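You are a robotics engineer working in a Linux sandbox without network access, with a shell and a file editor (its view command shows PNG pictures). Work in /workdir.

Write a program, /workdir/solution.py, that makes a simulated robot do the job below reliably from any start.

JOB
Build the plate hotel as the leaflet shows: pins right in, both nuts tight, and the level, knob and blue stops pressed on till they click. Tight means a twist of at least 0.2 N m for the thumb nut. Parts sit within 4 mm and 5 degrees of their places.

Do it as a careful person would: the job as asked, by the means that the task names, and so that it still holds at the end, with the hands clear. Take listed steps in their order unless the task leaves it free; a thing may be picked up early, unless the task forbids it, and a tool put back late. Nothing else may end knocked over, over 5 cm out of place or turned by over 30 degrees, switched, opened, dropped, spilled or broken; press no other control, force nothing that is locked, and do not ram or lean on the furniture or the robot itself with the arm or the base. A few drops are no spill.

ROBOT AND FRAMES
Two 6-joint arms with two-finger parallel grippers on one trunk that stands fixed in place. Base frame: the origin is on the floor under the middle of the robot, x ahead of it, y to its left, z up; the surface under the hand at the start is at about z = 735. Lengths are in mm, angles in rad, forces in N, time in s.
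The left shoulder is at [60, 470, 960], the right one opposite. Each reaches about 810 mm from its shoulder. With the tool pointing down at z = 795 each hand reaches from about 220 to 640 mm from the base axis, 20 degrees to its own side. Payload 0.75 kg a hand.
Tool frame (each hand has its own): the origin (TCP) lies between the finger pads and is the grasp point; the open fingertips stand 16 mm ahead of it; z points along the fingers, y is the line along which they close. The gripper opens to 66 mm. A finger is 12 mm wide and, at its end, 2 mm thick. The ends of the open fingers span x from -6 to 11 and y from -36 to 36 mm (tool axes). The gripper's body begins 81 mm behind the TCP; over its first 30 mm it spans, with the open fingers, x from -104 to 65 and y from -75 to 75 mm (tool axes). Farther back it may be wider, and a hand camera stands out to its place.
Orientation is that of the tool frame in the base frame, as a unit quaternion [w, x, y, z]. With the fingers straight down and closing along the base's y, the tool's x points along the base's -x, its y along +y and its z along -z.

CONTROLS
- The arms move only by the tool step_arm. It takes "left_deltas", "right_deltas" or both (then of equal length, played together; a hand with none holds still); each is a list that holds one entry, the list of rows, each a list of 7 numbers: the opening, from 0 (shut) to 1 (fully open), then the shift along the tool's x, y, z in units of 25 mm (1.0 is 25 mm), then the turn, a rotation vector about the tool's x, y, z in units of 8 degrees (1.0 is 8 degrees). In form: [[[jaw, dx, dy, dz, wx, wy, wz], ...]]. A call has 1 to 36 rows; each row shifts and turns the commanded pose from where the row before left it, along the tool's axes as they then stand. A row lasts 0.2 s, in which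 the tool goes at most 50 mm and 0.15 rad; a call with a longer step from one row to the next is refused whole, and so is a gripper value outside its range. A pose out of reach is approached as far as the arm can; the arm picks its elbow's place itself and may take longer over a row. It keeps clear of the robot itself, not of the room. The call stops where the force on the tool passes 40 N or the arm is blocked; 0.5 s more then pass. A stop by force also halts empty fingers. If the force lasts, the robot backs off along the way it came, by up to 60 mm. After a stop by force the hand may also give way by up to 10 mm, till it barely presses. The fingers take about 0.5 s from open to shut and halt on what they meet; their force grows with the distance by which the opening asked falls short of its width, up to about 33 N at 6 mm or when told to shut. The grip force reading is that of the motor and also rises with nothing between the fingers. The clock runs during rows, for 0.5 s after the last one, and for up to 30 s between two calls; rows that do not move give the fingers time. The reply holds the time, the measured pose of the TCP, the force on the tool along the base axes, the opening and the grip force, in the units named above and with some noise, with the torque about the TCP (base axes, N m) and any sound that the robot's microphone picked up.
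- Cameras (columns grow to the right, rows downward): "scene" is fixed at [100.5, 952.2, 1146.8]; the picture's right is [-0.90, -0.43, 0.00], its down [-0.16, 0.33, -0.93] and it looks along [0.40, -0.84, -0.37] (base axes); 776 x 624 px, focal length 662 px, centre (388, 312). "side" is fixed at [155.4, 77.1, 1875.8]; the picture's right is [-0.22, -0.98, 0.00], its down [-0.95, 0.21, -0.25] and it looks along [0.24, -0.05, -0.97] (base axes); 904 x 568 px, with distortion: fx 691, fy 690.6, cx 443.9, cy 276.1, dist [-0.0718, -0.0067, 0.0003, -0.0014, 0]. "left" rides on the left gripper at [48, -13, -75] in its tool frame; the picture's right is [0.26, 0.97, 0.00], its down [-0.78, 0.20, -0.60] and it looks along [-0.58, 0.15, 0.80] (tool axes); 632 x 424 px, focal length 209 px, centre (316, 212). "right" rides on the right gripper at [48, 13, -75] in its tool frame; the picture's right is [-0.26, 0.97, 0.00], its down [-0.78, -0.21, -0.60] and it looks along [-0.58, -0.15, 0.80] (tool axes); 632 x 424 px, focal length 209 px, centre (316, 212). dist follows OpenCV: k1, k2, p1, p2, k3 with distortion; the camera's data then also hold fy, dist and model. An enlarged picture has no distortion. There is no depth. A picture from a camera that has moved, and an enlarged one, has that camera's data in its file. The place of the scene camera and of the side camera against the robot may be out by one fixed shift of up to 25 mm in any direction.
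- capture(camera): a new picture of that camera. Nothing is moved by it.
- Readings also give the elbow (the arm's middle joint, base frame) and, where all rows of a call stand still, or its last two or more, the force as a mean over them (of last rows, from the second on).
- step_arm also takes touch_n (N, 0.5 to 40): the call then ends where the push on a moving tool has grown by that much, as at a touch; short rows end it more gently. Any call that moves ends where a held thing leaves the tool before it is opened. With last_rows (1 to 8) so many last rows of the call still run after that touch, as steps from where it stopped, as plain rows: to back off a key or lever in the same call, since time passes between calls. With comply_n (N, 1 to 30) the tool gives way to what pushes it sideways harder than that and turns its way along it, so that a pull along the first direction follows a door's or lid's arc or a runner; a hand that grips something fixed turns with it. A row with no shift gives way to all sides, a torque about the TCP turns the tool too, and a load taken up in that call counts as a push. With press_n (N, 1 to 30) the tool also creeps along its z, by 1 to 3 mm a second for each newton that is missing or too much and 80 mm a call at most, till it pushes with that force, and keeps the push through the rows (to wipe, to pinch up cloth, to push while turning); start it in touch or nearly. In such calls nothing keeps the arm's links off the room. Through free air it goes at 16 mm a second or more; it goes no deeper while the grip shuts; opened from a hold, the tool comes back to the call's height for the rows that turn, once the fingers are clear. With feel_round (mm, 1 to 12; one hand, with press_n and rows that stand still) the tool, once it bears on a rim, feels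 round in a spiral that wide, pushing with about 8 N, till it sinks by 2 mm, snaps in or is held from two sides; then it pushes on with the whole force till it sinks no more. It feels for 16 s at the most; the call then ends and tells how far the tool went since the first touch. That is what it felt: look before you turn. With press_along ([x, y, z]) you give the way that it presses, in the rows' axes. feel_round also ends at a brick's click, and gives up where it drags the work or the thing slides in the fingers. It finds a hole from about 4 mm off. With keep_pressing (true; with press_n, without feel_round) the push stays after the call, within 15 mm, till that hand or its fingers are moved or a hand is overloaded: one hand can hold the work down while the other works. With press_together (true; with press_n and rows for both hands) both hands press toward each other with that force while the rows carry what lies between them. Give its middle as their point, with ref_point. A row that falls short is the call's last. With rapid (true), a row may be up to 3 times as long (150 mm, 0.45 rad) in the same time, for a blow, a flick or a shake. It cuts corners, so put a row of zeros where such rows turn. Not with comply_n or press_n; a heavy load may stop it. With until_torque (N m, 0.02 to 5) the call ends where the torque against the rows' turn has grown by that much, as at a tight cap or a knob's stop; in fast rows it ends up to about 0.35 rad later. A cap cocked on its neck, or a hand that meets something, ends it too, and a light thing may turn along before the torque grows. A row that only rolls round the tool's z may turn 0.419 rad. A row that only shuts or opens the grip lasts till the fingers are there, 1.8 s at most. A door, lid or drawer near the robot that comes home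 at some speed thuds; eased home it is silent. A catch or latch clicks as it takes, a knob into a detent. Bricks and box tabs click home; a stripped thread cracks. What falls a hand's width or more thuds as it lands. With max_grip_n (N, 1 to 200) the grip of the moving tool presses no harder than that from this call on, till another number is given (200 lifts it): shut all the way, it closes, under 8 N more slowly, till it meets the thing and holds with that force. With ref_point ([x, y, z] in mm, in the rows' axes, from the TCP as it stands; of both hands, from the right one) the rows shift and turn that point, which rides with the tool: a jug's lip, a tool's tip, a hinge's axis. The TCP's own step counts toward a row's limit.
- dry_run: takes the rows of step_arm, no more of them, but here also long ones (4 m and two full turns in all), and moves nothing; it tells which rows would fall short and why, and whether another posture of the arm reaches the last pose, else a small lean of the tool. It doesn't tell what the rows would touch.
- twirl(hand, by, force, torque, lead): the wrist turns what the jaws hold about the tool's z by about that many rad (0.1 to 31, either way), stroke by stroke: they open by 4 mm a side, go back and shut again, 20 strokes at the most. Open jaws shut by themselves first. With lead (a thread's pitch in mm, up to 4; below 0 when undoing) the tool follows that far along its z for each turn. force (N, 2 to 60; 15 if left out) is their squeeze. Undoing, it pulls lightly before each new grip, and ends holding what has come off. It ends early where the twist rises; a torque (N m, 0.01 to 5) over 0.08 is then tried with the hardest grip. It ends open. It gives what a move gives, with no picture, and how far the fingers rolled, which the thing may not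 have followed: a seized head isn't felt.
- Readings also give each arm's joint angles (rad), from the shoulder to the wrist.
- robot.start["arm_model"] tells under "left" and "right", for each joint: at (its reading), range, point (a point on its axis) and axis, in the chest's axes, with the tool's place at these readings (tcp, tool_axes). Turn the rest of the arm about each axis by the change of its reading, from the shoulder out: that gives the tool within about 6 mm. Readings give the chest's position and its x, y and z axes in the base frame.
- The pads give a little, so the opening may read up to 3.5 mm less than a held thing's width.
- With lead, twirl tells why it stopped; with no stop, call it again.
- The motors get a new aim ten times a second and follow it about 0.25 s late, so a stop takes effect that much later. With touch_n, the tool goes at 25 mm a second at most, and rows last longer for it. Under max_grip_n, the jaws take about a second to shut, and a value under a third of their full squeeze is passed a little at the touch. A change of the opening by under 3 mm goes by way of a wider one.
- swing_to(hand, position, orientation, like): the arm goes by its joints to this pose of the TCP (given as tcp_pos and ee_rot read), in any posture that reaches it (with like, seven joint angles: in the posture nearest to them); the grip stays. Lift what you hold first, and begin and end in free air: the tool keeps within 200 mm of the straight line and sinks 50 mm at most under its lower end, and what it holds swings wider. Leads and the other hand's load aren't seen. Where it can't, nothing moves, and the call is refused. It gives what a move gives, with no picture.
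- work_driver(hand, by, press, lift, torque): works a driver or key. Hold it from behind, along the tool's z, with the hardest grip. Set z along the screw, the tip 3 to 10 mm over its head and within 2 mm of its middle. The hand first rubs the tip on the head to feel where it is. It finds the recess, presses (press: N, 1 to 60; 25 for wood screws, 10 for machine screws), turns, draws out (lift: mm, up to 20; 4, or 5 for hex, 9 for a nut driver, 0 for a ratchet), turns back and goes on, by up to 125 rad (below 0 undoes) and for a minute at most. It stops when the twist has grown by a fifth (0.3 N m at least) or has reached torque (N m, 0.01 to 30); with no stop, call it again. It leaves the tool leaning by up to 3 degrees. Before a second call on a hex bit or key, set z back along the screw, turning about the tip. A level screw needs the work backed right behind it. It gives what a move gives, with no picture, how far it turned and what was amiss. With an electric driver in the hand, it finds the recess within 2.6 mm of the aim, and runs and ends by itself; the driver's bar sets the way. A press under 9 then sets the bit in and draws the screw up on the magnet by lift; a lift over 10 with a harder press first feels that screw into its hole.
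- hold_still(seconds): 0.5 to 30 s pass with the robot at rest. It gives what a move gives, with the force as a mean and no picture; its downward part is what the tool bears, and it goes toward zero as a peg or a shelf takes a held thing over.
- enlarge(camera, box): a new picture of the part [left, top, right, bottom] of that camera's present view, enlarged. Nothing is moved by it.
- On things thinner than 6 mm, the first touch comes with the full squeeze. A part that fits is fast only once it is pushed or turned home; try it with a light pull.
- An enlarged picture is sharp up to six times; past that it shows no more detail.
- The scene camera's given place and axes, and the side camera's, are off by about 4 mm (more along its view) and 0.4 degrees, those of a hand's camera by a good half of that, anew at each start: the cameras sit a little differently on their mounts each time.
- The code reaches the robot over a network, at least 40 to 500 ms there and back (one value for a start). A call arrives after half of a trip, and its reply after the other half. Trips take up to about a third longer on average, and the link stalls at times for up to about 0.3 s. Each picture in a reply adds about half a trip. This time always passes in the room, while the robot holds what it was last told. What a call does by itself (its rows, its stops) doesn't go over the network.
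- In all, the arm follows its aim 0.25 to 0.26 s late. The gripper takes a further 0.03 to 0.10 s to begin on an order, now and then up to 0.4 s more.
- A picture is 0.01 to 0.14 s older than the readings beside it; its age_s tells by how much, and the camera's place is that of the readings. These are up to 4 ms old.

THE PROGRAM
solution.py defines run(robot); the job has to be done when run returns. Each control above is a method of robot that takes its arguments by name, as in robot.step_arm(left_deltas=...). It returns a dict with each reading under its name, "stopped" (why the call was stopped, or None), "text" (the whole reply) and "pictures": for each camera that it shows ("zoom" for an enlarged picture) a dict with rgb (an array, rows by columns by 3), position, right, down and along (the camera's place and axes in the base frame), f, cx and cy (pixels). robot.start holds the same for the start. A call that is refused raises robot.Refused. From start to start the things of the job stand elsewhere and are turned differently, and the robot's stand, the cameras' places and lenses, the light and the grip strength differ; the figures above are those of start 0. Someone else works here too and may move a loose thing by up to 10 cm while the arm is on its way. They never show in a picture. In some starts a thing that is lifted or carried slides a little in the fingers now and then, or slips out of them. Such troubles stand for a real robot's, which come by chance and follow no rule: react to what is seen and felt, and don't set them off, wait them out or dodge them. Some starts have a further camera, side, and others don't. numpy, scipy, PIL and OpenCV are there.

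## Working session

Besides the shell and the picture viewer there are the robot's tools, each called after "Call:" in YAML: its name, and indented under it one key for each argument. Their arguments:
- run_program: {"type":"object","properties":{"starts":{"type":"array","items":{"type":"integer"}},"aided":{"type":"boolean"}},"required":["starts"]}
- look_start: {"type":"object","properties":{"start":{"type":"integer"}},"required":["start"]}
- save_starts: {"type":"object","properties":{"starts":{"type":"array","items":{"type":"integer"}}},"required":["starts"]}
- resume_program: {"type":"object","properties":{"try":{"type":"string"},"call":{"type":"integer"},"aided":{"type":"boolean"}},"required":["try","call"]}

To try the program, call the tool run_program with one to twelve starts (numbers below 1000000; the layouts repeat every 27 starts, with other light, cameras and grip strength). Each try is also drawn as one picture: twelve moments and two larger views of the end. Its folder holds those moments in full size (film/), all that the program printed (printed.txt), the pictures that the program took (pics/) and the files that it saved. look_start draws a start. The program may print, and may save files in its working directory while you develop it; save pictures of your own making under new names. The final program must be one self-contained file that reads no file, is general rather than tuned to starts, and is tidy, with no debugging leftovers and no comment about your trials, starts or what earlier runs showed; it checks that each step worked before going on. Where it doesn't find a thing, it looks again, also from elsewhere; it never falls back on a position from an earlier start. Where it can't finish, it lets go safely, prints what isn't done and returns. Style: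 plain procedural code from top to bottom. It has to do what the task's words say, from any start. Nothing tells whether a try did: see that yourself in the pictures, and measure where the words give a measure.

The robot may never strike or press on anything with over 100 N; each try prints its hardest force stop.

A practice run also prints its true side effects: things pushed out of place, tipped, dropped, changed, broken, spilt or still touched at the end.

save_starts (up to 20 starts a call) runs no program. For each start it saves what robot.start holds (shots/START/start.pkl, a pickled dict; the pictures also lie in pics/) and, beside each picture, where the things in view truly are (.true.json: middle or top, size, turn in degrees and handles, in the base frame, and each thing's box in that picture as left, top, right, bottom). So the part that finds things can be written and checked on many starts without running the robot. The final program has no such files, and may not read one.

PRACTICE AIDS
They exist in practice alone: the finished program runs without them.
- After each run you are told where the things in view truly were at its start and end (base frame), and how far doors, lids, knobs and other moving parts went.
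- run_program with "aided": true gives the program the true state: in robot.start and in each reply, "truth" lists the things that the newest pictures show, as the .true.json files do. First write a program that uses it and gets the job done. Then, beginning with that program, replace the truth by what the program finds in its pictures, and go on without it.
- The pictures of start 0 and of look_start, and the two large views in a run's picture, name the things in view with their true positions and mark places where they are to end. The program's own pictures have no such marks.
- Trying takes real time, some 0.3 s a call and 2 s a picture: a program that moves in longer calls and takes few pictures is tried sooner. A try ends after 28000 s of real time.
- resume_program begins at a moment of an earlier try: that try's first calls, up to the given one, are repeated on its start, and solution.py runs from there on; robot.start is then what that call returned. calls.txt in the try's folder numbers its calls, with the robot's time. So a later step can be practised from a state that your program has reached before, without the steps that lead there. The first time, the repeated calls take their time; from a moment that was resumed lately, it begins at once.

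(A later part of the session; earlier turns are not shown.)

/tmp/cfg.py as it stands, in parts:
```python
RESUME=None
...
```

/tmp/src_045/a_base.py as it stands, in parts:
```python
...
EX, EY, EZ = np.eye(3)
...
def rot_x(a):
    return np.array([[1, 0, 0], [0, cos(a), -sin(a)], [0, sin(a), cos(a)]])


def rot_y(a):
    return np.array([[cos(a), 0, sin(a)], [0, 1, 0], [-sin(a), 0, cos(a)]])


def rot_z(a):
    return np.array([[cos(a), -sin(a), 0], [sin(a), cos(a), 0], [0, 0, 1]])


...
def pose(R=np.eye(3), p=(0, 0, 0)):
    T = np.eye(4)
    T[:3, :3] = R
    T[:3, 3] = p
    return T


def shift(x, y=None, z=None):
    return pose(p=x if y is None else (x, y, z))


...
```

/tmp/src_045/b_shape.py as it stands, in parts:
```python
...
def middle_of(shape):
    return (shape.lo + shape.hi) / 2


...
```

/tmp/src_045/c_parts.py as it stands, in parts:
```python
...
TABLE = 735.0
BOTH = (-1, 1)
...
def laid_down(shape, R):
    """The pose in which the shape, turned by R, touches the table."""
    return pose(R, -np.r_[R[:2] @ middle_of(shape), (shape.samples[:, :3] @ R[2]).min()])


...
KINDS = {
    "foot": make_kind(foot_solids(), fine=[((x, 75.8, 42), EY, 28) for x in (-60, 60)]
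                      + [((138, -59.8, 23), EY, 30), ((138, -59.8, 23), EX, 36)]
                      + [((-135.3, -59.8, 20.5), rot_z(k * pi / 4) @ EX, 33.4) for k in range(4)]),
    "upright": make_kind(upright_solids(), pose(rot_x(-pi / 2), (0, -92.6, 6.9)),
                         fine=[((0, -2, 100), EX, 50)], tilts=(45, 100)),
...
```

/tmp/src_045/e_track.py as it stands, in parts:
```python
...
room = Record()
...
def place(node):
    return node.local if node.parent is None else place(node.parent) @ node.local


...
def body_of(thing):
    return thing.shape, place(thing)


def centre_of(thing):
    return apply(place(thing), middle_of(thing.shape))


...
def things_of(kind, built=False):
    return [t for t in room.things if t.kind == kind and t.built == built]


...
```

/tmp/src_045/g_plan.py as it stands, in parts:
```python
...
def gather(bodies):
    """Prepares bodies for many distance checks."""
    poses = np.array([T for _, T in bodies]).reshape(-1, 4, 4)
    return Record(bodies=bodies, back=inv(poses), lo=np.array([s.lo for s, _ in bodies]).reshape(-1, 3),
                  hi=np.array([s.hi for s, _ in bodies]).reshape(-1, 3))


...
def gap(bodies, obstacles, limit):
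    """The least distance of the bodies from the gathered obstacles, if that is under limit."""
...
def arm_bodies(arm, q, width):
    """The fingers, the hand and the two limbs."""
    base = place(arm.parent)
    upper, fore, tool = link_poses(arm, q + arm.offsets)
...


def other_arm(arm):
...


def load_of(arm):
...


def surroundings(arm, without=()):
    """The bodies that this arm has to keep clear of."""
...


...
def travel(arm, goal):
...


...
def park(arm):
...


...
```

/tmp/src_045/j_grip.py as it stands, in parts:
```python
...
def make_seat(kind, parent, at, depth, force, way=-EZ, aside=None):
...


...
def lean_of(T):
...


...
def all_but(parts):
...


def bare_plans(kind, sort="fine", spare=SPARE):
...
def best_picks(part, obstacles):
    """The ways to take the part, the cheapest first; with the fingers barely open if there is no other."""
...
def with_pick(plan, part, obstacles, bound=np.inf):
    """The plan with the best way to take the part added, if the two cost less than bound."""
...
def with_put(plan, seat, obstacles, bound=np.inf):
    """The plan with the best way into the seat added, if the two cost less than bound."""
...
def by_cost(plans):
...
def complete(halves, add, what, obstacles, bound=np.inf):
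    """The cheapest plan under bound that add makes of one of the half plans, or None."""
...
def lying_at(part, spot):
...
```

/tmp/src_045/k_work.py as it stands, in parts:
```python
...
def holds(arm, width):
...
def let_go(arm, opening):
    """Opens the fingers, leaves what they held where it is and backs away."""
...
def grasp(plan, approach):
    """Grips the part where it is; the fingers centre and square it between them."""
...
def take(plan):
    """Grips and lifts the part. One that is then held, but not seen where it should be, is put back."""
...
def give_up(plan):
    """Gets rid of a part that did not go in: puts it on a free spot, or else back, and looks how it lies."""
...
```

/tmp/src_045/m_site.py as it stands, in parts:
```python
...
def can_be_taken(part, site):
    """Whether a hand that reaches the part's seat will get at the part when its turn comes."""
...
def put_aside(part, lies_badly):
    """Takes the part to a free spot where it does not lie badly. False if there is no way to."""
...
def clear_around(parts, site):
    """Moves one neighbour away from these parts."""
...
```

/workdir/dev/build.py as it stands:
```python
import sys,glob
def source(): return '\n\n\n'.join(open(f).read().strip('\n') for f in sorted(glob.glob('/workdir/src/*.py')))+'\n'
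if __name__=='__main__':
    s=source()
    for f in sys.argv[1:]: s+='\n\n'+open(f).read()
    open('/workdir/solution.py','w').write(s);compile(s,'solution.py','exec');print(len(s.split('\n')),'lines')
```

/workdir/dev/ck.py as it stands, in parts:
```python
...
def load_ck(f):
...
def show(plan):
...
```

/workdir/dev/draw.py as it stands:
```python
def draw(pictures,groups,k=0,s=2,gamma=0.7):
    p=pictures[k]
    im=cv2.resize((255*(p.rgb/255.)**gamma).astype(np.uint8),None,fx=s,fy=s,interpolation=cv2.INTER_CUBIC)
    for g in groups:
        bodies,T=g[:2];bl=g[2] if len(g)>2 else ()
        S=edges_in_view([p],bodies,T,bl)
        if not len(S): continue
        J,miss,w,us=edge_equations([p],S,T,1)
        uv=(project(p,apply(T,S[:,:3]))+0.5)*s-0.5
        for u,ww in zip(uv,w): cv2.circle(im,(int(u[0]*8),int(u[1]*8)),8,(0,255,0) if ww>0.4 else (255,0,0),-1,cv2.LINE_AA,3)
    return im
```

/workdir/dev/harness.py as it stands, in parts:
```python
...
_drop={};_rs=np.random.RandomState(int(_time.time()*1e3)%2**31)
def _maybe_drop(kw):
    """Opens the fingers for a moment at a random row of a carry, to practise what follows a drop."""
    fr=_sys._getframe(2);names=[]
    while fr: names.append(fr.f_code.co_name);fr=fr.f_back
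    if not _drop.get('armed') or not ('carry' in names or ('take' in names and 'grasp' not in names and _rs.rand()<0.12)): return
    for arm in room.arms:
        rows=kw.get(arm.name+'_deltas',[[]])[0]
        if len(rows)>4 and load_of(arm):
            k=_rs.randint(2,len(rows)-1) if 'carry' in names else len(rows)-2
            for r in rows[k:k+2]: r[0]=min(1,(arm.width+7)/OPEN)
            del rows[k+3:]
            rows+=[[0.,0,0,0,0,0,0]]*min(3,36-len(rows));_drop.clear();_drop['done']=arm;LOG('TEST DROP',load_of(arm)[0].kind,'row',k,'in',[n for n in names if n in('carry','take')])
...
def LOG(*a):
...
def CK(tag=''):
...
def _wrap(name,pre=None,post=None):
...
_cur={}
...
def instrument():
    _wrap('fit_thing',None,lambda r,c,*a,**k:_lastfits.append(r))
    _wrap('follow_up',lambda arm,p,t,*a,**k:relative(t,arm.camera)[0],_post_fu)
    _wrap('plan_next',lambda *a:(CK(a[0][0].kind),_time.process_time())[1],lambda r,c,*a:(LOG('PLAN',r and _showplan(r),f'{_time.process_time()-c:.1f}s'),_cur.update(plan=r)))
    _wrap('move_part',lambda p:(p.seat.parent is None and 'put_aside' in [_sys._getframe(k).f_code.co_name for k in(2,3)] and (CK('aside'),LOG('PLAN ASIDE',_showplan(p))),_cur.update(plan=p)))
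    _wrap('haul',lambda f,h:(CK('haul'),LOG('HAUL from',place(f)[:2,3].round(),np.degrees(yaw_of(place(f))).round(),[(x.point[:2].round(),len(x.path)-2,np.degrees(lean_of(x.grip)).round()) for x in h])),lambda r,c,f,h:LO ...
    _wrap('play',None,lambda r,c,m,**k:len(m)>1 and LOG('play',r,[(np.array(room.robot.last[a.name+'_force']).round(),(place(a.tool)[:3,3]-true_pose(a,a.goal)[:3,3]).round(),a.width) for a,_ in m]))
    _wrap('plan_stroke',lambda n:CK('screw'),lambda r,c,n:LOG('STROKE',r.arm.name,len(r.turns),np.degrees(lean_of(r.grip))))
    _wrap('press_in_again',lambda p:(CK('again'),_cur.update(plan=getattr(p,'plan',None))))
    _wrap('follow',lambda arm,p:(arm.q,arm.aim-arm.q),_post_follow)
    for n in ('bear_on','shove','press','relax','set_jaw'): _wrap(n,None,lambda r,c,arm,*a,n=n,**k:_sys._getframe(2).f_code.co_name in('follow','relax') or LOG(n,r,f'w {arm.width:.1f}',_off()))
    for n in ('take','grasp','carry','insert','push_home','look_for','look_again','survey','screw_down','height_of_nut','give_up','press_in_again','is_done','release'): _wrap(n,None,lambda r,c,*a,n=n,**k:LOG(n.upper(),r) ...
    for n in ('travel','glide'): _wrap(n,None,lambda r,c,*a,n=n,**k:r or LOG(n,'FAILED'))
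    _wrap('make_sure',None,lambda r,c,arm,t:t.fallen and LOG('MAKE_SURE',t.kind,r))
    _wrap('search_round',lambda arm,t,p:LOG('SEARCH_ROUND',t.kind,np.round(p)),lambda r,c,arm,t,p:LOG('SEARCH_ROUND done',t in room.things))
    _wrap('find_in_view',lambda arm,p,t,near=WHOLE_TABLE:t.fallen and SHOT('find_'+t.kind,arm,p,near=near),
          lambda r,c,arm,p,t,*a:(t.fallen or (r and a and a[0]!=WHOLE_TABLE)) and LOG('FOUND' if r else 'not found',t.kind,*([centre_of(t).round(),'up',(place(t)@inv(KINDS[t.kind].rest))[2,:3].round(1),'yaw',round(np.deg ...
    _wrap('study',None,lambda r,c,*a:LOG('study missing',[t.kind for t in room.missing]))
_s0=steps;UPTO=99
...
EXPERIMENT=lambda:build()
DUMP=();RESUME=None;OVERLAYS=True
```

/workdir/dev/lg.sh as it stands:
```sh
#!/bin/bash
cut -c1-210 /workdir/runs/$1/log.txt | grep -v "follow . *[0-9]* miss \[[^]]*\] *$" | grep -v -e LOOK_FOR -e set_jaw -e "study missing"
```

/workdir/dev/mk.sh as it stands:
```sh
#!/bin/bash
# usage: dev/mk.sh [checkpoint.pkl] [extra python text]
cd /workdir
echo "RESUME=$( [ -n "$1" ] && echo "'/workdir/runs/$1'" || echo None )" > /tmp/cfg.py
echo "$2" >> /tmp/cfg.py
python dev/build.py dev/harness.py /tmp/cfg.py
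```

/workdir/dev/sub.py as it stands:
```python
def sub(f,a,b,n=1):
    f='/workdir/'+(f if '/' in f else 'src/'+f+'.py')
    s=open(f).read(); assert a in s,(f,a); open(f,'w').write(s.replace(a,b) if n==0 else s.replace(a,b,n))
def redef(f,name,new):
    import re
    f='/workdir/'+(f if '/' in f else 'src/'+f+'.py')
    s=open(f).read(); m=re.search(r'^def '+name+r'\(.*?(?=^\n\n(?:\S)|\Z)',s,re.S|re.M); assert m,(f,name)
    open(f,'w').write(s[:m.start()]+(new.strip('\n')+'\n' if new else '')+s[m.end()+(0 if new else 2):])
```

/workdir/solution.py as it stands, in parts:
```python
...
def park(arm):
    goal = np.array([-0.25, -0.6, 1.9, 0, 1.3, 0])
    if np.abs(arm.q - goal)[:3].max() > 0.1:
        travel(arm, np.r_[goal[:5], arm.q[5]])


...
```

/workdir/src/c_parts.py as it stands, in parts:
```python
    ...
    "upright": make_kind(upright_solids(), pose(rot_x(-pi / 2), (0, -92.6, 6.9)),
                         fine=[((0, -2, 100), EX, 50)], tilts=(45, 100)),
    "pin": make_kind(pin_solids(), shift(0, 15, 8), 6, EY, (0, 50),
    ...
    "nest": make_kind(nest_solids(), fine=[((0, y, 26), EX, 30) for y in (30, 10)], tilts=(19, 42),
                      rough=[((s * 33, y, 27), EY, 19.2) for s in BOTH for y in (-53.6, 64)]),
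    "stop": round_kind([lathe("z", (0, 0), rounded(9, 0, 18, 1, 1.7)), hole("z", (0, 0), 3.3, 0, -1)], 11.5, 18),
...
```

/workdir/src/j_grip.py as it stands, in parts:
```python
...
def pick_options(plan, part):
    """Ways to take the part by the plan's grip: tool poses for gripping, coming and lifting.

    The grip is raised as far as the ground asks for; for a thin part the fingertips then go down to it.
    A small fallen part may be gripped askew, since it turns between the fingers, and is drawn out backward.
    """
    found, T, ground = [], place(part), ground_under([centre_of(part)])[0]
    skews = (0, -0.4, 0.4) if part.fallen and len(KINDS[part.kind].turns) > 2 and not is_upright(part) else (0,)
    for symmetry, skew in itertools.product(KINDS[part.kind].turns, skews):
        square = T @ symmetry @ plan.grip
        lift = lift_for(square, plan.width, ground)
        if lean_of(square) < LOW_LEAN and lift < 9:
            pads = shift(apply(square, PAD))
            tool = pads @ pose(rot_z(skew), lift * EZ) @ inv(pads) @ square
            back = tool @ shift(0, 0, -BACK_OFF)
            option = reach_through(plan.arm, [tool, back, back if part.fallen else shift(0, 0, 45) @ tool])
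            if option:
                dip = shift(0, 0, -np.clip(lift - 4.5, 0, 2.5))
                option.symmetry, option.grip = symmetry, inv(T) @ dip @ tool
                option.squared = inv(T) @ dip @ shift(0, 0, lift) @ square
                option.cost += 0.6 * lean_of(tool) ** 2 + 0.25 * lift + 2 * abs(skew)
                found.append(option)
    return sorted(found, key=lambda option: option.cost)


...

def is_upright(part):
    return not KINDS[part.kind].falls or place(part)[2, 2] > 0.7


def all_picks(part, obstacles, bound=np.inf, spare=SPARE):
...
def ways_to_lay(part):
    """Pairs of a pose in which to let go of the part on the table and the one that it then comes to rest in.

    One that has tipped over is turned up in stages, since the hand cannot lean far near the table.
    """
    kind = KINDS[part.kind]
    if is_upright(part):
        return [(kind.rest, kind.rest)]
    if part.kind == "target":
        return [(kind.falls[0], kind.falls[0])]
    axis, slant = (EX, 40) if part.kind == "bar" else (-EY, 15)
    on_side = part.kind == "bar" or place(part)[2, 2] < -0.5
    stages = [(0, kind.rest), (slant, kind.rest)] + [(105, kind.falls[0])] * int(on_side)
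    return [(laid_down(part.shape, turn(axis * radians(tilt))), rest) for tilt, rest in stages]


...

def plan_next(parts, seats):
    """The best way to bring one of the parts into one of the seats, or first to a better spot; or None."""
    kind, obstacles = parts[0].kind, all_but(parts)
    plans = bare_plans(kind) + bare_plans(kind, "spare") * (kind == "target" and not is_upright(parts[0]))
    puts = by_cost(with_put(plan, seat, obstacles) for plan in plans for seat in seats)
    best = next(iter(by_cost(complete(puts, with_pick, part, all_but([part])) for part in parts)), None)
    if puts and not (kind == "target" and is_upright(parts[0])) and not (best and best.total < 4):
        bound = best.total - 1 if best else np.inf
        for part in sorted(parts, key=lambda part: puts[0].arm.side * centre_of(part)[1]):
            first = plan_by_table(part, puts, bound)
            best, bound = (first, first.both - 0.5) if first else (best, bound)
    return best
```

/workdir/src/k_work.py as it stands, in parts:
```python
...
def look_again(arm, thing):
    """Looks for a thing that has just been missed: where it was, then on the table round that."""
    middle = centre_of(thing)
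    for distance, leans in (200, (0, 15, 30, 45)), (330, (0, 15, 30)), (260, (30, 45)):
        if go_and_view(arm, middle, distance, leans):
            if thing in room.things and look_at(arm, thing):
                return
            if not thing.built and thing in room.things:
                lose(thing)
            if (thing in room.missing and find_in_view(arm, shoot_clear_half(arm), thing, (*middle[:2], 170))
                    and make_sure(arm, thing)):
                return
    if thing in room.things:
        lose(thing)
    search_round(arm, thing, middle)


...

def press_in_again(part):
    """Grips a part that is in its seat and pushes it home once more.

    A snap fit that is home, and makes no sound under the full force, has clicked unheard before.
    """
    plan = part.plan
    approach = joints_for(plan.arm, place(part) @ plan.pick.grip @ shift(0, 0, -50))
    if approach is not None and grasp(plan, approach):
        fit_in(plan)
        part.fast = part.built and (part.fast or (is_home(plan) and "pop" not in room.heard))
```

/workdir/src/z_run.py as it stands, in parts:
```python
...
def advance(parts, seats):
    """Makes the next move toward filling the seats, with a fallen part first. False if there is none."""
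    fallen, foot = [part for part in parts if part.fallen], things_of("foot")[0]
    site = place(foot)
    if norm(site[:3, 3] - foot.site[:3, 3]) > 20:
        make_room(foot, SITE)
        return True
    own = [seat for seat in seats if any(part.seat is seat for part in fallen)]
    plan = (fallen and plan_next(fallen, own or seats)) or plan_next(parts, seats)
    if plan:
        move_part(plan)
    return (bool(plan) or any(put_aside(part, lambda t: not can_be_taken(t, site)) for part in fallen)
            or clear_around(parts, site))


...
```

```bash
cd /workdir; cp -r src /tmp/src_047; cat > /tmp/e1.py <<'EOF'
exec(open('/workdir/dev/sub.py').read())
sub('c_parts','''                         fine=[((0, -2, 100), EX, 50)], tilts=(45, 100)),''',
'''                         fine=[((0, -2, 100), EX, 50)], tilts=(45, 100),
                         falls=[rot_y(pi / 2), rot_y(-pi / 2), rot_x(pi / 2), np.eye(3)],
                         spare=[((0, 0, z), EX, 50) for z in (65, 105)] + [((x, 0, 92), EY, 13.8) for x in (-17, 17)]),''')
sub('c_parts','''                      rough=[((s * 33, y, 27), EY, 19.2) for s in BOTH for y in (-53.6, 64)]),''',
'''                      rough=[((s * 33, y, 27), EY, 19.2) for s in BOTH for y in (-53.6, 64)],
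                      falls=[rot_x(radians(181.2))], spare=[((0, y, 26), EX, 30) for y in (-15, 25)]),''')
redef('j_grip','is_upright','''
def is_upright(part):
    return not KINDS[part.kind].falls or place(part)[2] @ KINDS[part.kind].rest[2] - 0 * 1 > 0.7
''')
sub('j_grip','place(part)[2] @ KINDS[part.kind].rest[2] - 0 * 1 > 0.7','place(part)[2, :3] @ KINDS[part.kind].rest[2, :3] > 0.7')
sub('j_grip','''    if is_upright(part):
        return [(kind.rest, kind.rest)]
    if part.kind == "target":
        return [(kind.falls[0], kind.falls[0])]
''','''    if is_upright(part) or part.kind == "nest":
        return [(kind.rest, kind.rest)]
    if part.kind == "target":
        return [(kind.falls[0], kind.falls[0])]
    if part.kind == "upright":
        return [(laid_down(part.shape, rot_y(tilt) @ kind.rest[:3, :3]), kind.rest) for tilt in radians([0, -48, 48])]
''')
sub('j_grip','''def plan_next(parts, seats):''','''def passes_for(part):
    """Yields pairs of plans: one hand holds an overturned part in the air, and the other takes it the right way up."""
    obstacles, rest = all_but([part]), KINDS[part.kind].rest
    takers = [plan for plan in bare_plans(part.kind, "spare") if lean_of(rest @ plan.grip) < radians(40)]
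    points = room.chance.uniform((250, -300, TABLE + 130), (550, 300, TABLE + 280), (20000, 3))
    turns = Rotation.random(len(points), room.chance).as_matrix()
    for point, R, pick in zip(points, turns, itertools.cycle(best_picks(part, obstacles))):
        spot = make_seat(part.kind, None, (0, 0, 0), 0, 0)
        spot.local = spot.home = pose(R, point) @ shift(-middle_of(part.shape))
        give = with_put(pick, spot, obstacles)
        if give and gap([(part.shape, spot.local)], obstacles, 30) >= 30:
            around = gather(obstacles.bodies + arm_bodies(give.arm, give.put.path[0], give.opening))
            get = complete([plan for plan in takers if plan.arm is not give.arm], with_pick, lying_at(part, spot), around)
            if get:
                yield Record(give=give, get=get, total=give.total + get.total)


def plan_next(parts, seats):''')
sub('k_work','''def press_in_again(part):''','''def pass_over(part):
    """Turns a part the right way up by passing it from hand to hand. False if there is no way to."""
    passes = by_cost(itertools.islice(passes_for(part), 12))
    if passes and take(passes[0].give):
        held = give = passes[0].give
        if travel(give.arm, give.put.path[0]) and holds(give.arm, give.width):
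            get = with_pick(passes[0].get, part, gather(surroundings(passes[0].get.arm, [part])))
            if get and grasp(get, get.pick.path[1]):
                let_go(give.arm, give.opening)
                held = Record(**vars(get), put=give.put)
        park(other_arm(held.arm))
        give_up(held)
    return bool(passes)


def press_in_again(part):''')
sub('k_work','''    middle = centre_of(thing)
    for distance, leans in (200''','''    if thing in load_of(other_arm(arm)):
        return
    middle = centre_of(thing)
    for distance, leans in (200''')
sub('g_plan','''    if np.abs(arm.q - goal)[:3].max() > 0.1:''','''    if np.abs(arm.q - goal)[:3].max() > 0.1 and not load_of(arm):''')
sub('z_run','''    return (bool(plan) or any(put_aside(part, lambda t: not can_be_taken(t, site)) for part in fallen)
            or clear_around(parts, site))''','''    return (bool(plan) or any(put_aside(part, lambda t: not can_be_taken(t, site)) for part in fallen)
            or any(pass_over(part) for part in fallen if not is_upright(part)) or clear_around(parts, site))''')
EOF
python /tmp/e1.py; cat dev/load.py | head -20; cat > dev/t_pass.py <<'EOF'
exec(open('/workdir/dev/ck.py').read())
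import sys,time
load_ck(sys.argv[1]);kind=sys.argv[2]
rs=np.random.RandomState(1)
for fi,fall in enumerate(KINDS[kind].falls):
  for rep in range(int(sys.argv[3])):
    part=things_of(kind)[0];part.fallen=True
    while True:
        part.local=pose(rot_z(rs.uniform(0,6.28)),(rs.uniform(280,600),rs.uniform(-400,400),TABLE))@fall
        if gap([body_of(part)],all_but([part]),10)>=10: break
    t=time.time();picks=best_picks(part,all_but([part]))
    print('fall',fi,centre_of(part).round(),'picks',len(picks),end=' | ')
    if kind=='upright' and fi!=2:
        foot=things_of('foot')[0]
        p=plan_next([part],[make_seat("upright", foot, (x, 75.8, 14), 40, 8) for x in (-60,)])
        print(p and show(p),round(time.time()-t,1));continue
    ps=by_cost(itertools.islice(passes_for(part),12))
    print(len(ps),round(time.time()-t,1),[round(p.total,1) for p in ps[:4]])
    if ps:
        p=ps[0];print('    ',show(p.give),p.give.put.poses[0][:3,3].round(),'\n    ',show(p.get),np.degrees(np.arccos(p.give.grip[:3,2]@p.get.grip[:3,2])).round(),p.give.grip[:3,3].round(),p.get.grip[:3,3].round())
EOF
python dev/t_pass.py 047_start133/ck_63.pkl upright 3
```

```text
import sys,glob,pickle,time,json,os
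sys.path.insert(0,'/workdir/dev')
for _f in sorted(glob.glob('/workdir/src/*.py')): exec(compile(open(_f).read(),_f,'exec'))
exec(open('/workdir/dev/draw.py').read())
from mont import mont
np.set_printoptions(precision=2,suppress=True,linewidth=200)
def wrap(a): return (a + pi) % (2 * pi) - pi
fall 0 [512. 307. 760.] picks 33 | upright w13.8 left | pick lean 22 az 90 cam top c 0.1+0.0 | put lean 47 az -59 cam top c 0.1+0.0 | total 1.3 0.9
fall 0 [522. 203. 760.] picks 26 | upright w13.8 left | pick lean 0 az 24 cam low c 0.0+0.0 | put lean 42 az -141 cam low c 0.0+0.0 | total 1.0 0.5
fall 0 [467. 376. 760.] picks 33 | upright w13.8 left | pick lean 8 az 100 cam top c 0.0+0.0 | put lean 43 az 56 cam top c 0.1+0.0 | total 1.1 0.7
fall 1 [ 299. -303.  760.] picks 15 | upright w13.8 right | pick lean 0 az -16 cam top c 0.0+0.0 | put lean 42 az -79 cam low c 0.1+0.0 | total 1.1 0.7
fall 1 [466. 376. 760.] picks 31 | upright w13.8 left | pick lean 8 az 70 cam low c 0.0+0.0 | put lean 43 az -117 cam low c 0.1+0.0 | total 1.1 0.7
fall 1 [527. 326. 760.] picks 33 | upright w13.8 left | pick lean 0 az 109 cam top c 0.0+0.0 | put lean 42 az -98 cam top c 0.1+0.0 | total 1.1 0.6
fall 2 [ 472. -388.  747.] picks 15 | 12 3.1 [np.float64(3.8), np.float64(3.9), np.float64(3.9), np.float64(4.1)]
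     upright w50 right | pick lean 30 az -94 cam low c 0.2+0.5 | put lean 67 az 115 cam top c 0.1+0.0 | total 1.8 [ 311. -136.  898.] 
     upright w50 left | pick lean 66 az -116 cam low c 0.9+0.0 | total 1.9 112.0 [  0.  11. 108.] [ 0. -7. 74.]
fall 2 [530. 392. 747.] picks 48 | 12 1.5 [np.float64(3.0), np.float64(3.2), np.float64(3.6), np.float64(4.1)]
     upright w50 left | pick lean 38 az 71 cam low c 0.3+0.0 | put lean 63 az -120 cam top c 0.1+0.0 | total 1.4 [ 371.  -39. 1044.] 
     upright w50 right | pick lean 52 az 20 cam low c 0.6+0.0 | total 1.6 105.0 [ 0. 10. 61.] [ 0. -7. 96.]
fall 2 [470. 275. 747.] picks 49 | 12 1.6 [np.float64(2.9), np.float64(3.3), np.float64(3.7), np.float64(3.7)]
     upright w50 left | pick lean 30 az -80 cam top c 0.3+0.0 | put lean 66 az -107 cam low c 0.1+0.0 | total 1.4 [391.  80. 893.] 
     upright w50 right | pick lean 48 az 91 cam low c 0.5+0.0 | total 1.5 112.0 [ 0.  8. 97.] [ 0. -7. 56.]
fall 3 [587. 243. 839.] picks 34 | upright w50 left | pick lean 52 az -75 cam top c 0.6+0.0 | put lean 53 az 0 cam top c 0.1+0.0 | total 1.2 0.1
fall 3 [ 427. -309.  839.] picks 42 | upright w50 right | pick lean 60 az 114 cam top c 0.8+0.0 | put lean 60 az 0 cam top c 0.3+0.0 | total 4.8 0.9
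fall 3 [ 569. -370.  839.] picks 22 | upright w13.8 right | pick lean 45 az -35 cam top c 0.5+0.0 | put lean 58 az -45 cam low c 0.1+0.5 | total 2.1 0.4
```

```bash
cd /workdir; python - <<'EOF'
exec(open('/workdir/dev/sub.py').read())
sub('dev/harness.py',"k=_rs.randint(2,len(rows)-1) if","k=_rs.randint(max(2,int(len(rows)*LATE)),len(rows)-1) if")
sub('dev/harness.py',"DUMP=();RESUME=None","LATE=0;DUMP=();RESUME=None")
sub('dev/harness.py',"'is_done','release'):","'is_done','release','pass_over'):")
sub('dev/harness.py',"    _wrap('study',None,","    _wrap('pass_over',lambda p:(CK('pass'),LOG('PASS begins'),_cur.update(plan=None)))\n    _wrap('study',None,")
EOF
cat > dev/x_drop4.py <<'EOF'
OVERLAYS=False;UPTO=1;LATE=0.45;KIND='upright';LEFT=[3]
_mp1=move_part
def move_part(plan):
    _drop.clear()
    if plan.part.kind==KIND and plan.seat.parent is not None and LEFT[0]>0: _drop['armed']=1;LEFT[0]-=1
    _mp1(plan);_drop.clear()
_sr=search_round
def search_round(arm,thing,point):
    _sr(arm,thing,point)
    tr=[t for t in room.robot.truth or () if t['name']=={'upright':'slotted upright','nest':'plate nest','bar':'tie bar'}.get(thing.kind)]
    LOG('TEST DROP truth',[(np.round(t['centre']),t.get('tilt')) for t in tr])
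def fill(seats,_f=fill):
    return _f(seats) or (not any(t.kind==KIND for t in room.missing) and _f(seats))
def look_for(kinds,_l=look_for):
    return False if any(t.fallen and t.kind in kinds for t in room.missing) else _l(kinds)
EOF
cat dev/ev.sh; bash dev/mk.sh "" "$(cat dev/x_drop4.py)"
```

```text
#!/bin/bash
# events of a run; plans are shown only before trouble
/workdir/dev/lg.sh $1 | awk -F'[[ ]' -v a=${2:-0} -v b=${3:-99999} '$2>=a && $2<=b' | grep -E "PLAN|STROKE|reply|TEST DROP|FOUND|MAKE_SURE.*False|SEARCH_ROUND done F|NOT DONE|LOOK_AGAIN|GIVE_UP|FAILED|(TAKE|CARRY|INSERT|PUSH_HOME) False|end$" | grep -v -E "heard: (a )?snap'\]|twist|torque" | sed -E 's/ \| pick.*total/ t/; s/ +/ /g; s/\[ /[/g; s/\.( |\])/\1/g; s/ [0-9.]+s$//; s/^\[([0-9]+) [0-9]+\]/\1/' | cut -c1-110 | awk '/PLAN|STROKE/{if(p!="")n=n" "k; p=$0; k=$1":"substr($3,1,4); next} {if(n!="")print "  ok"n; n=""; if(p!="")print p; p=""; print "     "$0} END{print "  ok"n; if(p!="")print p}'
2694 lines
```

Call:
run_program:
  starts: [2,4,5,7,12,13,14,16]
  aided: true

```text
start 2: the program ran to its end; ended at 417 s after 234 calls; force stops 0; side effects: none; picture: runs/048_start2/film.png
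truly, at the start (base frame, mm): hotel foot middle [405.0, -80.0, 762.0], turned -90.0 degrees; slotted upright middle [456.0, 214.0, 747.0], turned 8.0 degrees; locking pin middle [224.0, 45.0, 743.0], turned -104.0 degrees; plate nest middle [293.0, 202.0, 755.0], turned -72.0 degrees; plate nest middle [296.0, 378.0, 755.0], turned 104.0 degrees; slotted upright middle [428.0, -373.0, 747.0], turned 180.0 degrees; locking pin middle [248.0, -231.0, 743.0], turned -90.0 degrees; plate nest middle [282.0, -325.0, 755.0], turned -82.0 degrees; plate nest middle [286.0, -483.0, 755.0], turned -61.0 degrees; tie bar middle [222.0, -91.0, 746.0], turned -110.0 degrees; target post middle [489.0, -574.0, 764.0], turned -27.0 degrees; camera target middle [517.0, -513.0, 771.0], turned 12.0 degrees; thumb nut middle [600.0, -59.0, 744.0], turned -81.0 degrees; plate stop middle [600.0, 217.0, 744.0], turned -34.0 degrees; plate stop middle [532.0, 196.0, 744.0], turned -17.0 degrees; thumb nut middle [545.0, -297.0, 744.0], turned 114.0 degrees
truly, at the end (base frame, mm): hotel foot middle [405.0, -80.0, 762.0], turned -90.0 degrees; slotted upright middle [475.0, -20.0, 853.0], turned -90.0 degrees; locking pin middle [225.0, 44.0, 743.0], turned -109.0 degrees; plate nest middle [291.0, 208.0, 755.0], turned -73.0 degrees; plate nest middle [296.0, 378.0, 755.0], turned 104.0 degrees; slotted upright middle [475.0, -140.0, 853.0], turned -90.0 degrees; locking pin middle [248.0, -231.0, 743.0], turned -90.0 degrees; plate nest middle [282.0, -325.0, 755.0], turned -82.0 degrees; plate nest middle [286.0, -483.0, 755.0], turned -61.0 degrees; tie bar middle [222.0, -91.0, 746.0], turned -110.0 degrees; target post middle [489.0, -574.0, 764.0], turned -27.0 degrees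; camera target middle [517.0, -513.0, 771.0], turned 12.0 degrees; thumb nut middle [639.0, -117.0, 744.0], turned -77.0 degrees; plate stop middle [600.0, 217.0, 744.0], turned -34.0 degrees; plate stop middle [532.0, 196.0, 744.0], turned -17.0 degrees; thumb nut middle [545.0, -297.0, 744.0], turned 114.0 degrees
calls 234 t 417 built 2

start 4: the program ran to its end; ended at 486 s after 211 calls; force stops 2, the hardest at 40 N; side effects: none; picture: runs/048_start4/film.png
truly, at the start (base frame, mm): hotel foot middle [455.0, -30.0, 762.0], turned -90.0 degrees; slotted upright middle [481.0, 298.0, 747.0], turned -10.0 degrees; locking pin middle [305.0, 153.0, 743.0], turned -110.0 degrees; plate nest middle [324.0, 245.0, 755.0], turned -97.0 degrees; plate nest middle [325.0, 445.0, 755.0], turned -62.0 degrees; slotted upright middle [485.0, -339.0, 747.0], turned 180.0 degrees; locking pin middle [292.0, -170.0, 743.0], turned -80.0 degrees; plate nest middle [338.0, -276.0, 755.0], turned -99.0 degrees; plate nest middle [343.0, -453.0, 755.0], turned 77.0 degrees; tie bar middle [270.0, -44.0, 746.0], turned -71.0 degrees; target post middle [649.0, -155.0, 764.0], turned 139.0 degrees; camera target middle [669.0, -485.0, 771.0], turned -30.0 degrees; thumb nut middle [605.0, 167.0, 744.0], turned -45.0 degrees; plate stop middle [550.0, 256.0, 744.0], turned -95.0 degrees; plate stop middle [560.0, 206.0, 744.0], turned 173.0 degrees; thumb nut middle [680.0, -249.0, 744.0], turned 10.0 degrees
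truly, at the end (base frame, mm): hotel foot middle [455.0, -30.0, 762.0], turned -90.0 degrees; slotted upright middle [525.0, 30.0, 853.0], turned -90.0 degrees; locking pin middle [305.0, 153.0, 743.0], turned -110.0 degrees; plate nest middle [324.0, 245.0, 755.0], turned -97.0 degrees; plate nest middle [325.0, 445.0, 755.0], turned -62.0 degrees; slotted upright middle [525.0, -90.0, 853.0], turned -90.0 degrees; locking pin middle [292.0, -170.0, 743.0], turned -80.0 degrees; plate nest middle [338.0, -276.0, 755.0], turned -99.0 degrees; plate nest middle [343.0, -453.0, 755.0], turned 77.0 degrees; tie bar middle [270.0, -44.0, 746.0], turned -71.0 degrees; target post middle [649.0, -155.0, 764.0], turned 139.0 degrees; camera target middle [669.0, -485.0, 771.0], turned -30.0 degrees; thumb nut middle [605.0, 167.0, 744.0], turned -45.0 degrees; plate stop middle [682.0, 332.0, 744.0], turned 43.0 degrees; plate stop middle [559.0, 202.0, 744.0], turned 174.0 degrees; thumb nut middle [702.0, -222.0, 744.0], turned -1.0 degrees
calls 211 t 485 built 2

start 5: the program ran to its end; ended at 391 s after 181 calls; force stops 0; side effects: none; picture: runs/048_start5/film.png
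truly, at the start (base frame, mm): hotel foot middle [455.0, -30.0, 762.0], turned -90.0 degrees; slotted upright middle [496.0, 264.0, 747.0], turned 4.0 degrees; locking pin middle [296.0, 148.0, 743.0], turned -91.0 degrees; plate nest middle [322.0, 246.0, 755.0], turned 75.0 degrees; plate nest middle [320.0, 443.0, 755.0], turned 5.0 degrees; slotted upright middle [492.0, -323.0, 747.0], turned -180.0 degrees; locking pin middle [303.0, -189.0, 743.0], turned -81.0 degrees; plate nest middle [334.0, -305.0, 755.0], turned -114.0 degrees; plate nest middle [332.0, -505.0, 755.0], turned -77.0 degrees; tie bar middle [268.0, -45.0, 746.0], turned -97.0 degrees; target post middle [485.0, -537.0, 764.0], turned -66.0 degrees; camera target middle [572.0, -422.0, 771.0], turned -4.0 degrees; thumb nut middle [617.0, 118.0, 744.0], turned -43.0 degrees; plate stop middle [570.0, 168.0, 744.0], turned -2.0 degrees; plate stop middle [586.0, 302.0, 744.0], turned -94.0 degrees; thumb nut middle [550.0, -269.0, 744.0], turned -145.0 degrees
truly, at the end (base frame, mm): hotel foot middle [455.0, -30.0, 762.0], turned -90.0 degrees; slotted upright middle [525.0, 30.0, 853.0], turned -90.0 degrees; locking pin middle [296.0, 148.0, 743.0], turned -91.0 degrees; plate nest middle [322.0, 246.0, 755.0], turned 75.0 degrees; plate nest middle [320.0, 443.0, 755.0], turned 5.0 degrees; slotted upright middle [525.0, -90.0, 853.0], turned -90.0 degrees; locking pin middle [303.0, -189.0, 743.0], turned -81.0 degrees; plate nest middle [334.0, -305.0, 755.0], turned -114.0 degrees; plate nest middle [332.0, -505.0, 755.0], turned -77.0 degrees; tie bar middle [268.0, -45.0, 746.0], turned -97.0 degrees; target post middle [485.0, -537.0, 764.0], turned -66.0 degrees; camera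 target middle [572.0, -422.0, 771.0], turned -4.0 degrees; thumb nut middle [617.0, 118.0, 744.0], turned -43.0 degrees; plate stop middle [570.0, 168.0, 744.0], turned -2.0 degrees; plate stop middle [609.0, 341.0, 744.0], turned -110.0 degrees; thumb nut middle [550.0, -269.0, 744.0], turned -145.0 degrees
calls 181 t 391 built 2

start 7: the program ran to its end; ended at 403 s after 180 calls; force stops 0; side effects: none; picture: runs/048_start7/film.png
truly, at the start (base frame, mm): hotel foot middle [455.0, -30.0, 762.0], turned -90.0 degrees; slotted upright middle [485.0, 279.0, 747.0], turned 0.0 degrees; locking pin middle [304.0, 123.0, 743.0], turned -96.0 degrees; plate nest middle [331.0, 223.0, 755.0], turned -92.0 degrees; plate nest middle [346.0, 397.0, 755.0], turned 125.0 degrees; slotted upright middle [483.0, -332.0, 747.0], turned -178.0 degrees; locking pin middle [269.0, -152.0, 743.0], turned -80.0 degrees; plate nest middle [337.0, -279.0, 755.0], turned -83.0 degrees; plate nest middle [333.0, -422.0, 755.0], turned -88.0 degrees; tie bar middle [264.0, -23.0, 746.0], turned -87.0 degrees; target post middle [323.0, -544.0, 764.0], turned 31.0 degrees; camera target middle [479.0, -499.0, 771.0], turned 32.0 degrees; thumb nut middle [572.0, 182.0, 744.0], turned 62.0 degrees; plate stop middle [614.0, 134.0, 744.0], turned -172.0 degrees; plate stop middle [569.0, 227.0, 744.0], turned 112.0 degrees; thumb nut middle [607.0, -150.0, 744.0], turned -173.0 degrees
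truly, at the end (base frame, mm): hotel foot middle [455.0, -30.0, 762.0], turned -90.0 degrees; slotted upright middle [525.0, 30.0, 853.0], turned -90.0 degrees; locking pin middle [304.0, 123.0, 743.0], turned -96.0 degrees; plate nest middle [331.0, 223.0, 755.0], turned -92.0 degrees; plate nest middle [346.0, 397.0, 755.0], turned 125.0 degrees; slotted upright middle [549.0, -292.0, 747.0], turned 50.0 degrees; locking pin middle [269.0, -152.0, 743.0], turned -80.0 degrees; plate nest middle [337.0, -279.0, 755.0], turned -83.0 degrees; plate nest middle [333.0, -422.0, 755.0], turned -88.0 degrees; tie bar middle [264.0, -23.0, 746.0], turned -87.0 degrees; target post middle [323.0, -544.0, 764.0], turned 31.0 degrees; camera target middle [479.0, -499.0, 771.0], turned 32.0 degrees; thumb nut middle [571.0, 180.0, 744.0], turned 62.0 degrees; plate stop middle [614.0, 134.0, 744.0], turned -172.0 degrees; plate stop middle [640.0, 146.0, 744.0], turned -140.0 degrees; thumb nut middle [607.0, -150.0, 744.0], turned -173.0 degrees
Not done: uprights and the steps after it.
calls 180 t 403 built 1

start 12: the program ran to its end; ended at 290 s after 147 calls; force stops 0; side effects: none; picture: runs/048_start12/film.png
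truly, at the start (base frame, mm): hotel foot middle [455.0, -30.0, 762.0], turned -90.0 degrees; slotted upright middle [479.0, 314.0, 747.0], turned -5.0 degrees; locking pin middle [305.0, 98.0, 743.0], turned -104.0 degrees; plate nest middle [338.0, 230.0, 755.0], turned -88.0 degrees; plate nest middle [326.0, 394.0, 755.0], turned -41.0 degrees; slotted upright middle [481.0, -322.0, 747.0], turned 178.0 degrees; locking pin middle [275.0, -133.0, 743.0], turned -90.0 degrees; plate nest middle [351.0, -269.0, 755.0], turned -87.0 degrees; plate nest middle [292.0, -430.0, 755.0], turned 177.0 degrees; tie bar middle [263.0, -19.0, 746.0], turned -85.0 degrees; target post middle [402.0, -420.0, 764.0], turned 155.0 degrees; camera target middle [647.0, -467.0, 771.0], turned 5.0 degrees; thumb nut middle [615.0, 110.0, 744.0], turned 113.0 degrees; plate stop middle [567.0, 212.0, 744.0], turned -19.0 degrees; plate stop middle [617.0, 322.0, 744.0], turned -51.0 degrees; thumb nut middle [669.0, -188.0, 744.0], turned 73.0 degrees
truly, at the end (base frame, mm): hotel foot middle [455.0, -30.0, 762.0], turned -90.0 degrees; slotted upright middle [704.0, 401.0, 747.0], turned -24.0 degrees; locking pin middle [305.0, 98.0, 743.0], turned -104.0 degrees; plate nest middle [338.0, 230.0, 755.0], turned -88.0 degrees; plate nest middle [326.0, 394.0, 755.0], turned -41.0 degrees; slotted upright middle [525.0, -90.0, 853.0], turned -90.0 degrees; locking pin middle [275.0, -133.0, 743.0], turned -90.0 degrees; plate nest middle [351.0, -269.0, 755.0], turned -87.0 degrees; plate nest middle [292.0, -430.0, 755.0], turned 177.0 degrees; tie bar middle [263.0, -19.0, 746.0], turned -85.0 degrees; target post middle [402.0, -420.0, 764.0], turned 155.0 degrees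; camera target middle [647.0, -467.0, 771.0], turned 5.0 degrees; thumb nut middle [589.0, 89.0, 744.0], turned 82.0 degrees; plate stop middle [717.0, 289.0, 744.0], turned 28.0 degrees; plate stop middle [617.0, 322.0, 744.0], turned -51.0 degrees; thumb nut middle [669.0, -188.0, 744.0], turned 73.0 degrees
Not done: uprights and the steps after it.
calls 147 t 290 built 1

start 13: the program ran to its end; ended at 519 s after 266 calls; force stops 0; side effects: none; picture: runs/048_start13/film.png
truly, at the start (base frame, mm): hotel foot middle [455.0, -30.0, 762.0], turned -90.0 degrees; slotted upright middle [501.0, 277.0, 747.0], turned 10.0 degrees; locking pin middle [296.0, 100.0, 743.0], turned -89.0 degrees; plate nest middle [312.0, 215.0, 755.0], turned 79.0 degrees; plate nest middle [339.0, 386.0, 755.0], turned -47.0 degrees; slotted upright middle [483.0, -388.0, 747.0], turned 180.0 degrees; locking pin middle [296.0, -177.0, 743.0], turned -82.0 degrees; plate nest middle [332.0, -298.0, 755.0], turned -114.0 degrees; plate nest middle [323.0, -457.0, 755.0], turned -100.0 degrees; tie bar middle [296.0, -55.0, 746.0], turned -75.0 degrees; target post middle [573.0, -535.0, 764.0], turned 76.0 degrees; camera target middle [502.0, -530.0, 771.0], turned -11.0 degrees; thumb nut middle [604.0, 128.0, 744.0], turned -158.0 degrees; plate stop middle [633.0, 217.0, 744.0], turned 95.0 degrees; plate stop middle [675.0, 237.0, 744.0], turned 164.0 degrees; thumb nut middle [610.0, -100.0, 744.0], turned -125.0 degrees
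truly, at the end (base frame, mm): hotel foot middle [455.0, -30.0, 762.0], turned -90.0 degrees; slotted upright middle [521.0, 146.0, 777.0], turned -96.0 degrees; locking pin middle [296.0, 100.0, 743.0], turned -89.0 degrees; plate nest middle [312.0, 215.0, 755.0], turned 79.0 degrees; plate nest middle [339.0, 386.0, 755.0], turned -47.0 degrees; slotted upright middle [525.0, 29.0, 853.0], turned -91.0 degrees; locking pin middle [296.0, -177.0, 743.0], turned -82.0 degrees; plate nest middle [332.0, -298.0, 755.0], turned -114.0 degrees; plate nest middle [323.0, -457.0, 755.0], turned -100.0 degrees; tie bar middle [296.0, -55.0, 746.0], turned -75.0 degrees; target post middle [573.0, -535.0, 764.0], turned 76.0 degrees; camera target middle [502.0, -530.0, 771.0], turned -11.0 degrees; thumb nut middle [604.0, 128.0, 744.0], turned -158.0 degrees; plate stop middle [633.0, 217.0, 744.0], turned 95.0 degrees; plate stop middle [675.0, 237.0, 744.0], turned 164.0 degrees; thumb nut middle [604.0, -128.0, 744.0], turned -59.0 degrees
Not done: uprights and the steps after it.
calls 266 t 518 built 1

start 14: the program ran to its end; ended at 493 s after 251 calls; force stops 0; side effects: none; picture: runs/048_start14/film.png
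truly, at the start (base frame, mm): hotel foot middle [455.0, -80.0, 762.0], turned -90.0 degrees; slotted upright middle [473.0, 219.0, 747.0], turned 0.0 degrees; locking pin middle [261.0, 58.0, 743.0], turned -122.0 degrees; plate nest middle [325.0, 150.0, 755.0], turned -91.0 degrees; plate nest middle [446.0, 433.0, 755.0], turned -96.0 degrees; slotted upright middle [539.0, -388.0, 747.0], turned -178.0 degrees; locking pin middle [298.0, -213.0, 743.0], turned -88.0 degrees; plate nest middle [349.0, -336.0, 755.0], turned -82.0 degrees; plate nest middle [368.0, -545.0, 755.0], turned -139.0 degrees; tie bar middle [276.0, -99.0, 746.0], turned 112.0 degrees; target post middle [511.0, -563.0, 764.0], turned 118.0 degrees; camera target middle [693.0, -514.0, 771.0], turned 37.0 degrees; thumb nut middle [530.0, 167.0, 744.0], turned 107.0 degrees; plate stop middle [617.0, 128.0, 744.0], turned 28.0 degrees; plate stop middle [579.0, 183.0, 744.0], turned -168.0 degrees; thumb nut middle [602.0, -123.0, 744.0], turned -129.0 degrees
truly, at the end (base frame, mm): hotel foot middle [455.0, -80.0, 762.0], turned -90.0 degrees; slotted upright middle [525.0, -20.0, 853.0], turned -90.0 degrees; locking pin middle [261.0, 58.0, 743.0], turned -122.0 degrees; plate nest middle [325.0, 150.0, 755.0], turned -91.0 degrees; plate nest middle [446.0, 433.0, 755.0], turned -96.0 degrees; slotted upright middle [525.0, -140.0, 853.0], turned -90.0 degrees; locking pin middle [298.0, -213.0, 743.0], turned -88.0 degrees; plate nest middle [349.0, -336.0, 755.0], turned -82.0 degrees; plate nest middle [368.0, -545.0, 755.0], turned -139.0 degrees; tie bar middle [276.0, -99.0, 746.0], turned 112.0 degrees; target post middle [511.0, -563.0, 764.0], turned 118.0 degrees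; camera target middle [697.0, -520.0, 771.0], turned 34.0 degrees; thumb nut middle [532.0, 200.0, 744.0], turned 99.0 degrees; plate stop middle [617.0, 128.0, 744.0], turned 28.0 degrees; plate stop middle [579.0, 183.0, 744.0], turned -168.0 degrees; thumb nut middle [622.0, -279.0, 744.0], turned -145.0 degrees
calls 251 t 493 built 2

start 16: the program ran to its end; ended at 460 s after 187 calls; force stops 0; side effects: none; picture: runs/048_start16/film.png
truly, at the start (base frame, mm): hotel foot middle [405.0, -80.0, 762.0], turned -90.0 degrees; slotted upright middle [469.0, 222.0, 747.0], turned 6.0 degrees; locking pin middle [209.0, 67.0, 743.0], turned -90.0 degrees; plate nest middle [294.0, 154.0, 755.0], turned -91.0 degrees; plate nest middle [297.0, 335.0, 755.0], turned -93.0 degrees; slotted upright middle [477.0, -380.0, 747.0], turned -169.0 degrees; locking pin middle [232.0, -225.0, 743.0], turned -110.0 degrees; plate nest middle [278.0, -330.0, 755.0], turned -106.0 degrees; plate nest middle [293.0, -519.0, 755.0], turned -4.0 degrees; tie bar middle [243.0, -77.0, 746.0], turned -97.0 degrees; target post middle [383.0, -538.0, 764.0], turned -77.0 degrees; camera target middle [509.0, -538.0, 771.0], turned 18.0 degrees; thumb nut middle [545.0, 100.0, 744.0], turned 23.0 degrees; plate stop middle [546.0, 196.0, 744.0], turned 159.0 degrees; plate stop middle [554.0, 290.0, 744.0], turned 46.0 degrees; thumb nut middle [569.0, -240.0, 744.0], turned -127.0 degrees
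truly, at the end (base frame, mm): hotel foot middle [405.0, -80.0, 762.0], turned -90.0 degrees; slotted upright middle [309.0, 111.0, 749.0], turned 113.0 degrees; locking pin middle [210.0, 68.0, 743.0], turned -91.0 degrees; plate nest middle [287.0, 189.0, 755.0], turned -69.0 degrees; plate nest middle [297.0, 335.0, 755.0], turned -93.0 degrees; slotted upright middle [188.0, -134.0, 747.0], turned -10.0 degrees; locking pin middle [233.0, -225.0, 743.0], turned -109.0 degrees; plate nest middle [276.0, -332.0, 755.0], turned -107.0 degrees; plate nest middle [293.0, -519.0, 755.0], turned -4.0 degrees; tie bar middle [430.0, -355.0, 746.0], turned -44.0 degrees; target post middle [383.0, -538.0, 764.0], turned -77.0 degrees; camera target middle [508.0, -550.0, 771.0], turned 31.0 degrees; thumb nut middle [545.0, 100.0, 744.0], turned 23.0 degrees; plate stop middle [546.0, 196.0, 744.0], turned 159.0 degrees; plate stop middle [554.0, 290.0, 744.0], turned 46.0 degrees; thumb nut middle [569.0, -240.0, 744.0], turned -127.0 degrees
Not done: uprights and the steps after it.
calls 187 t 460 built 0
```

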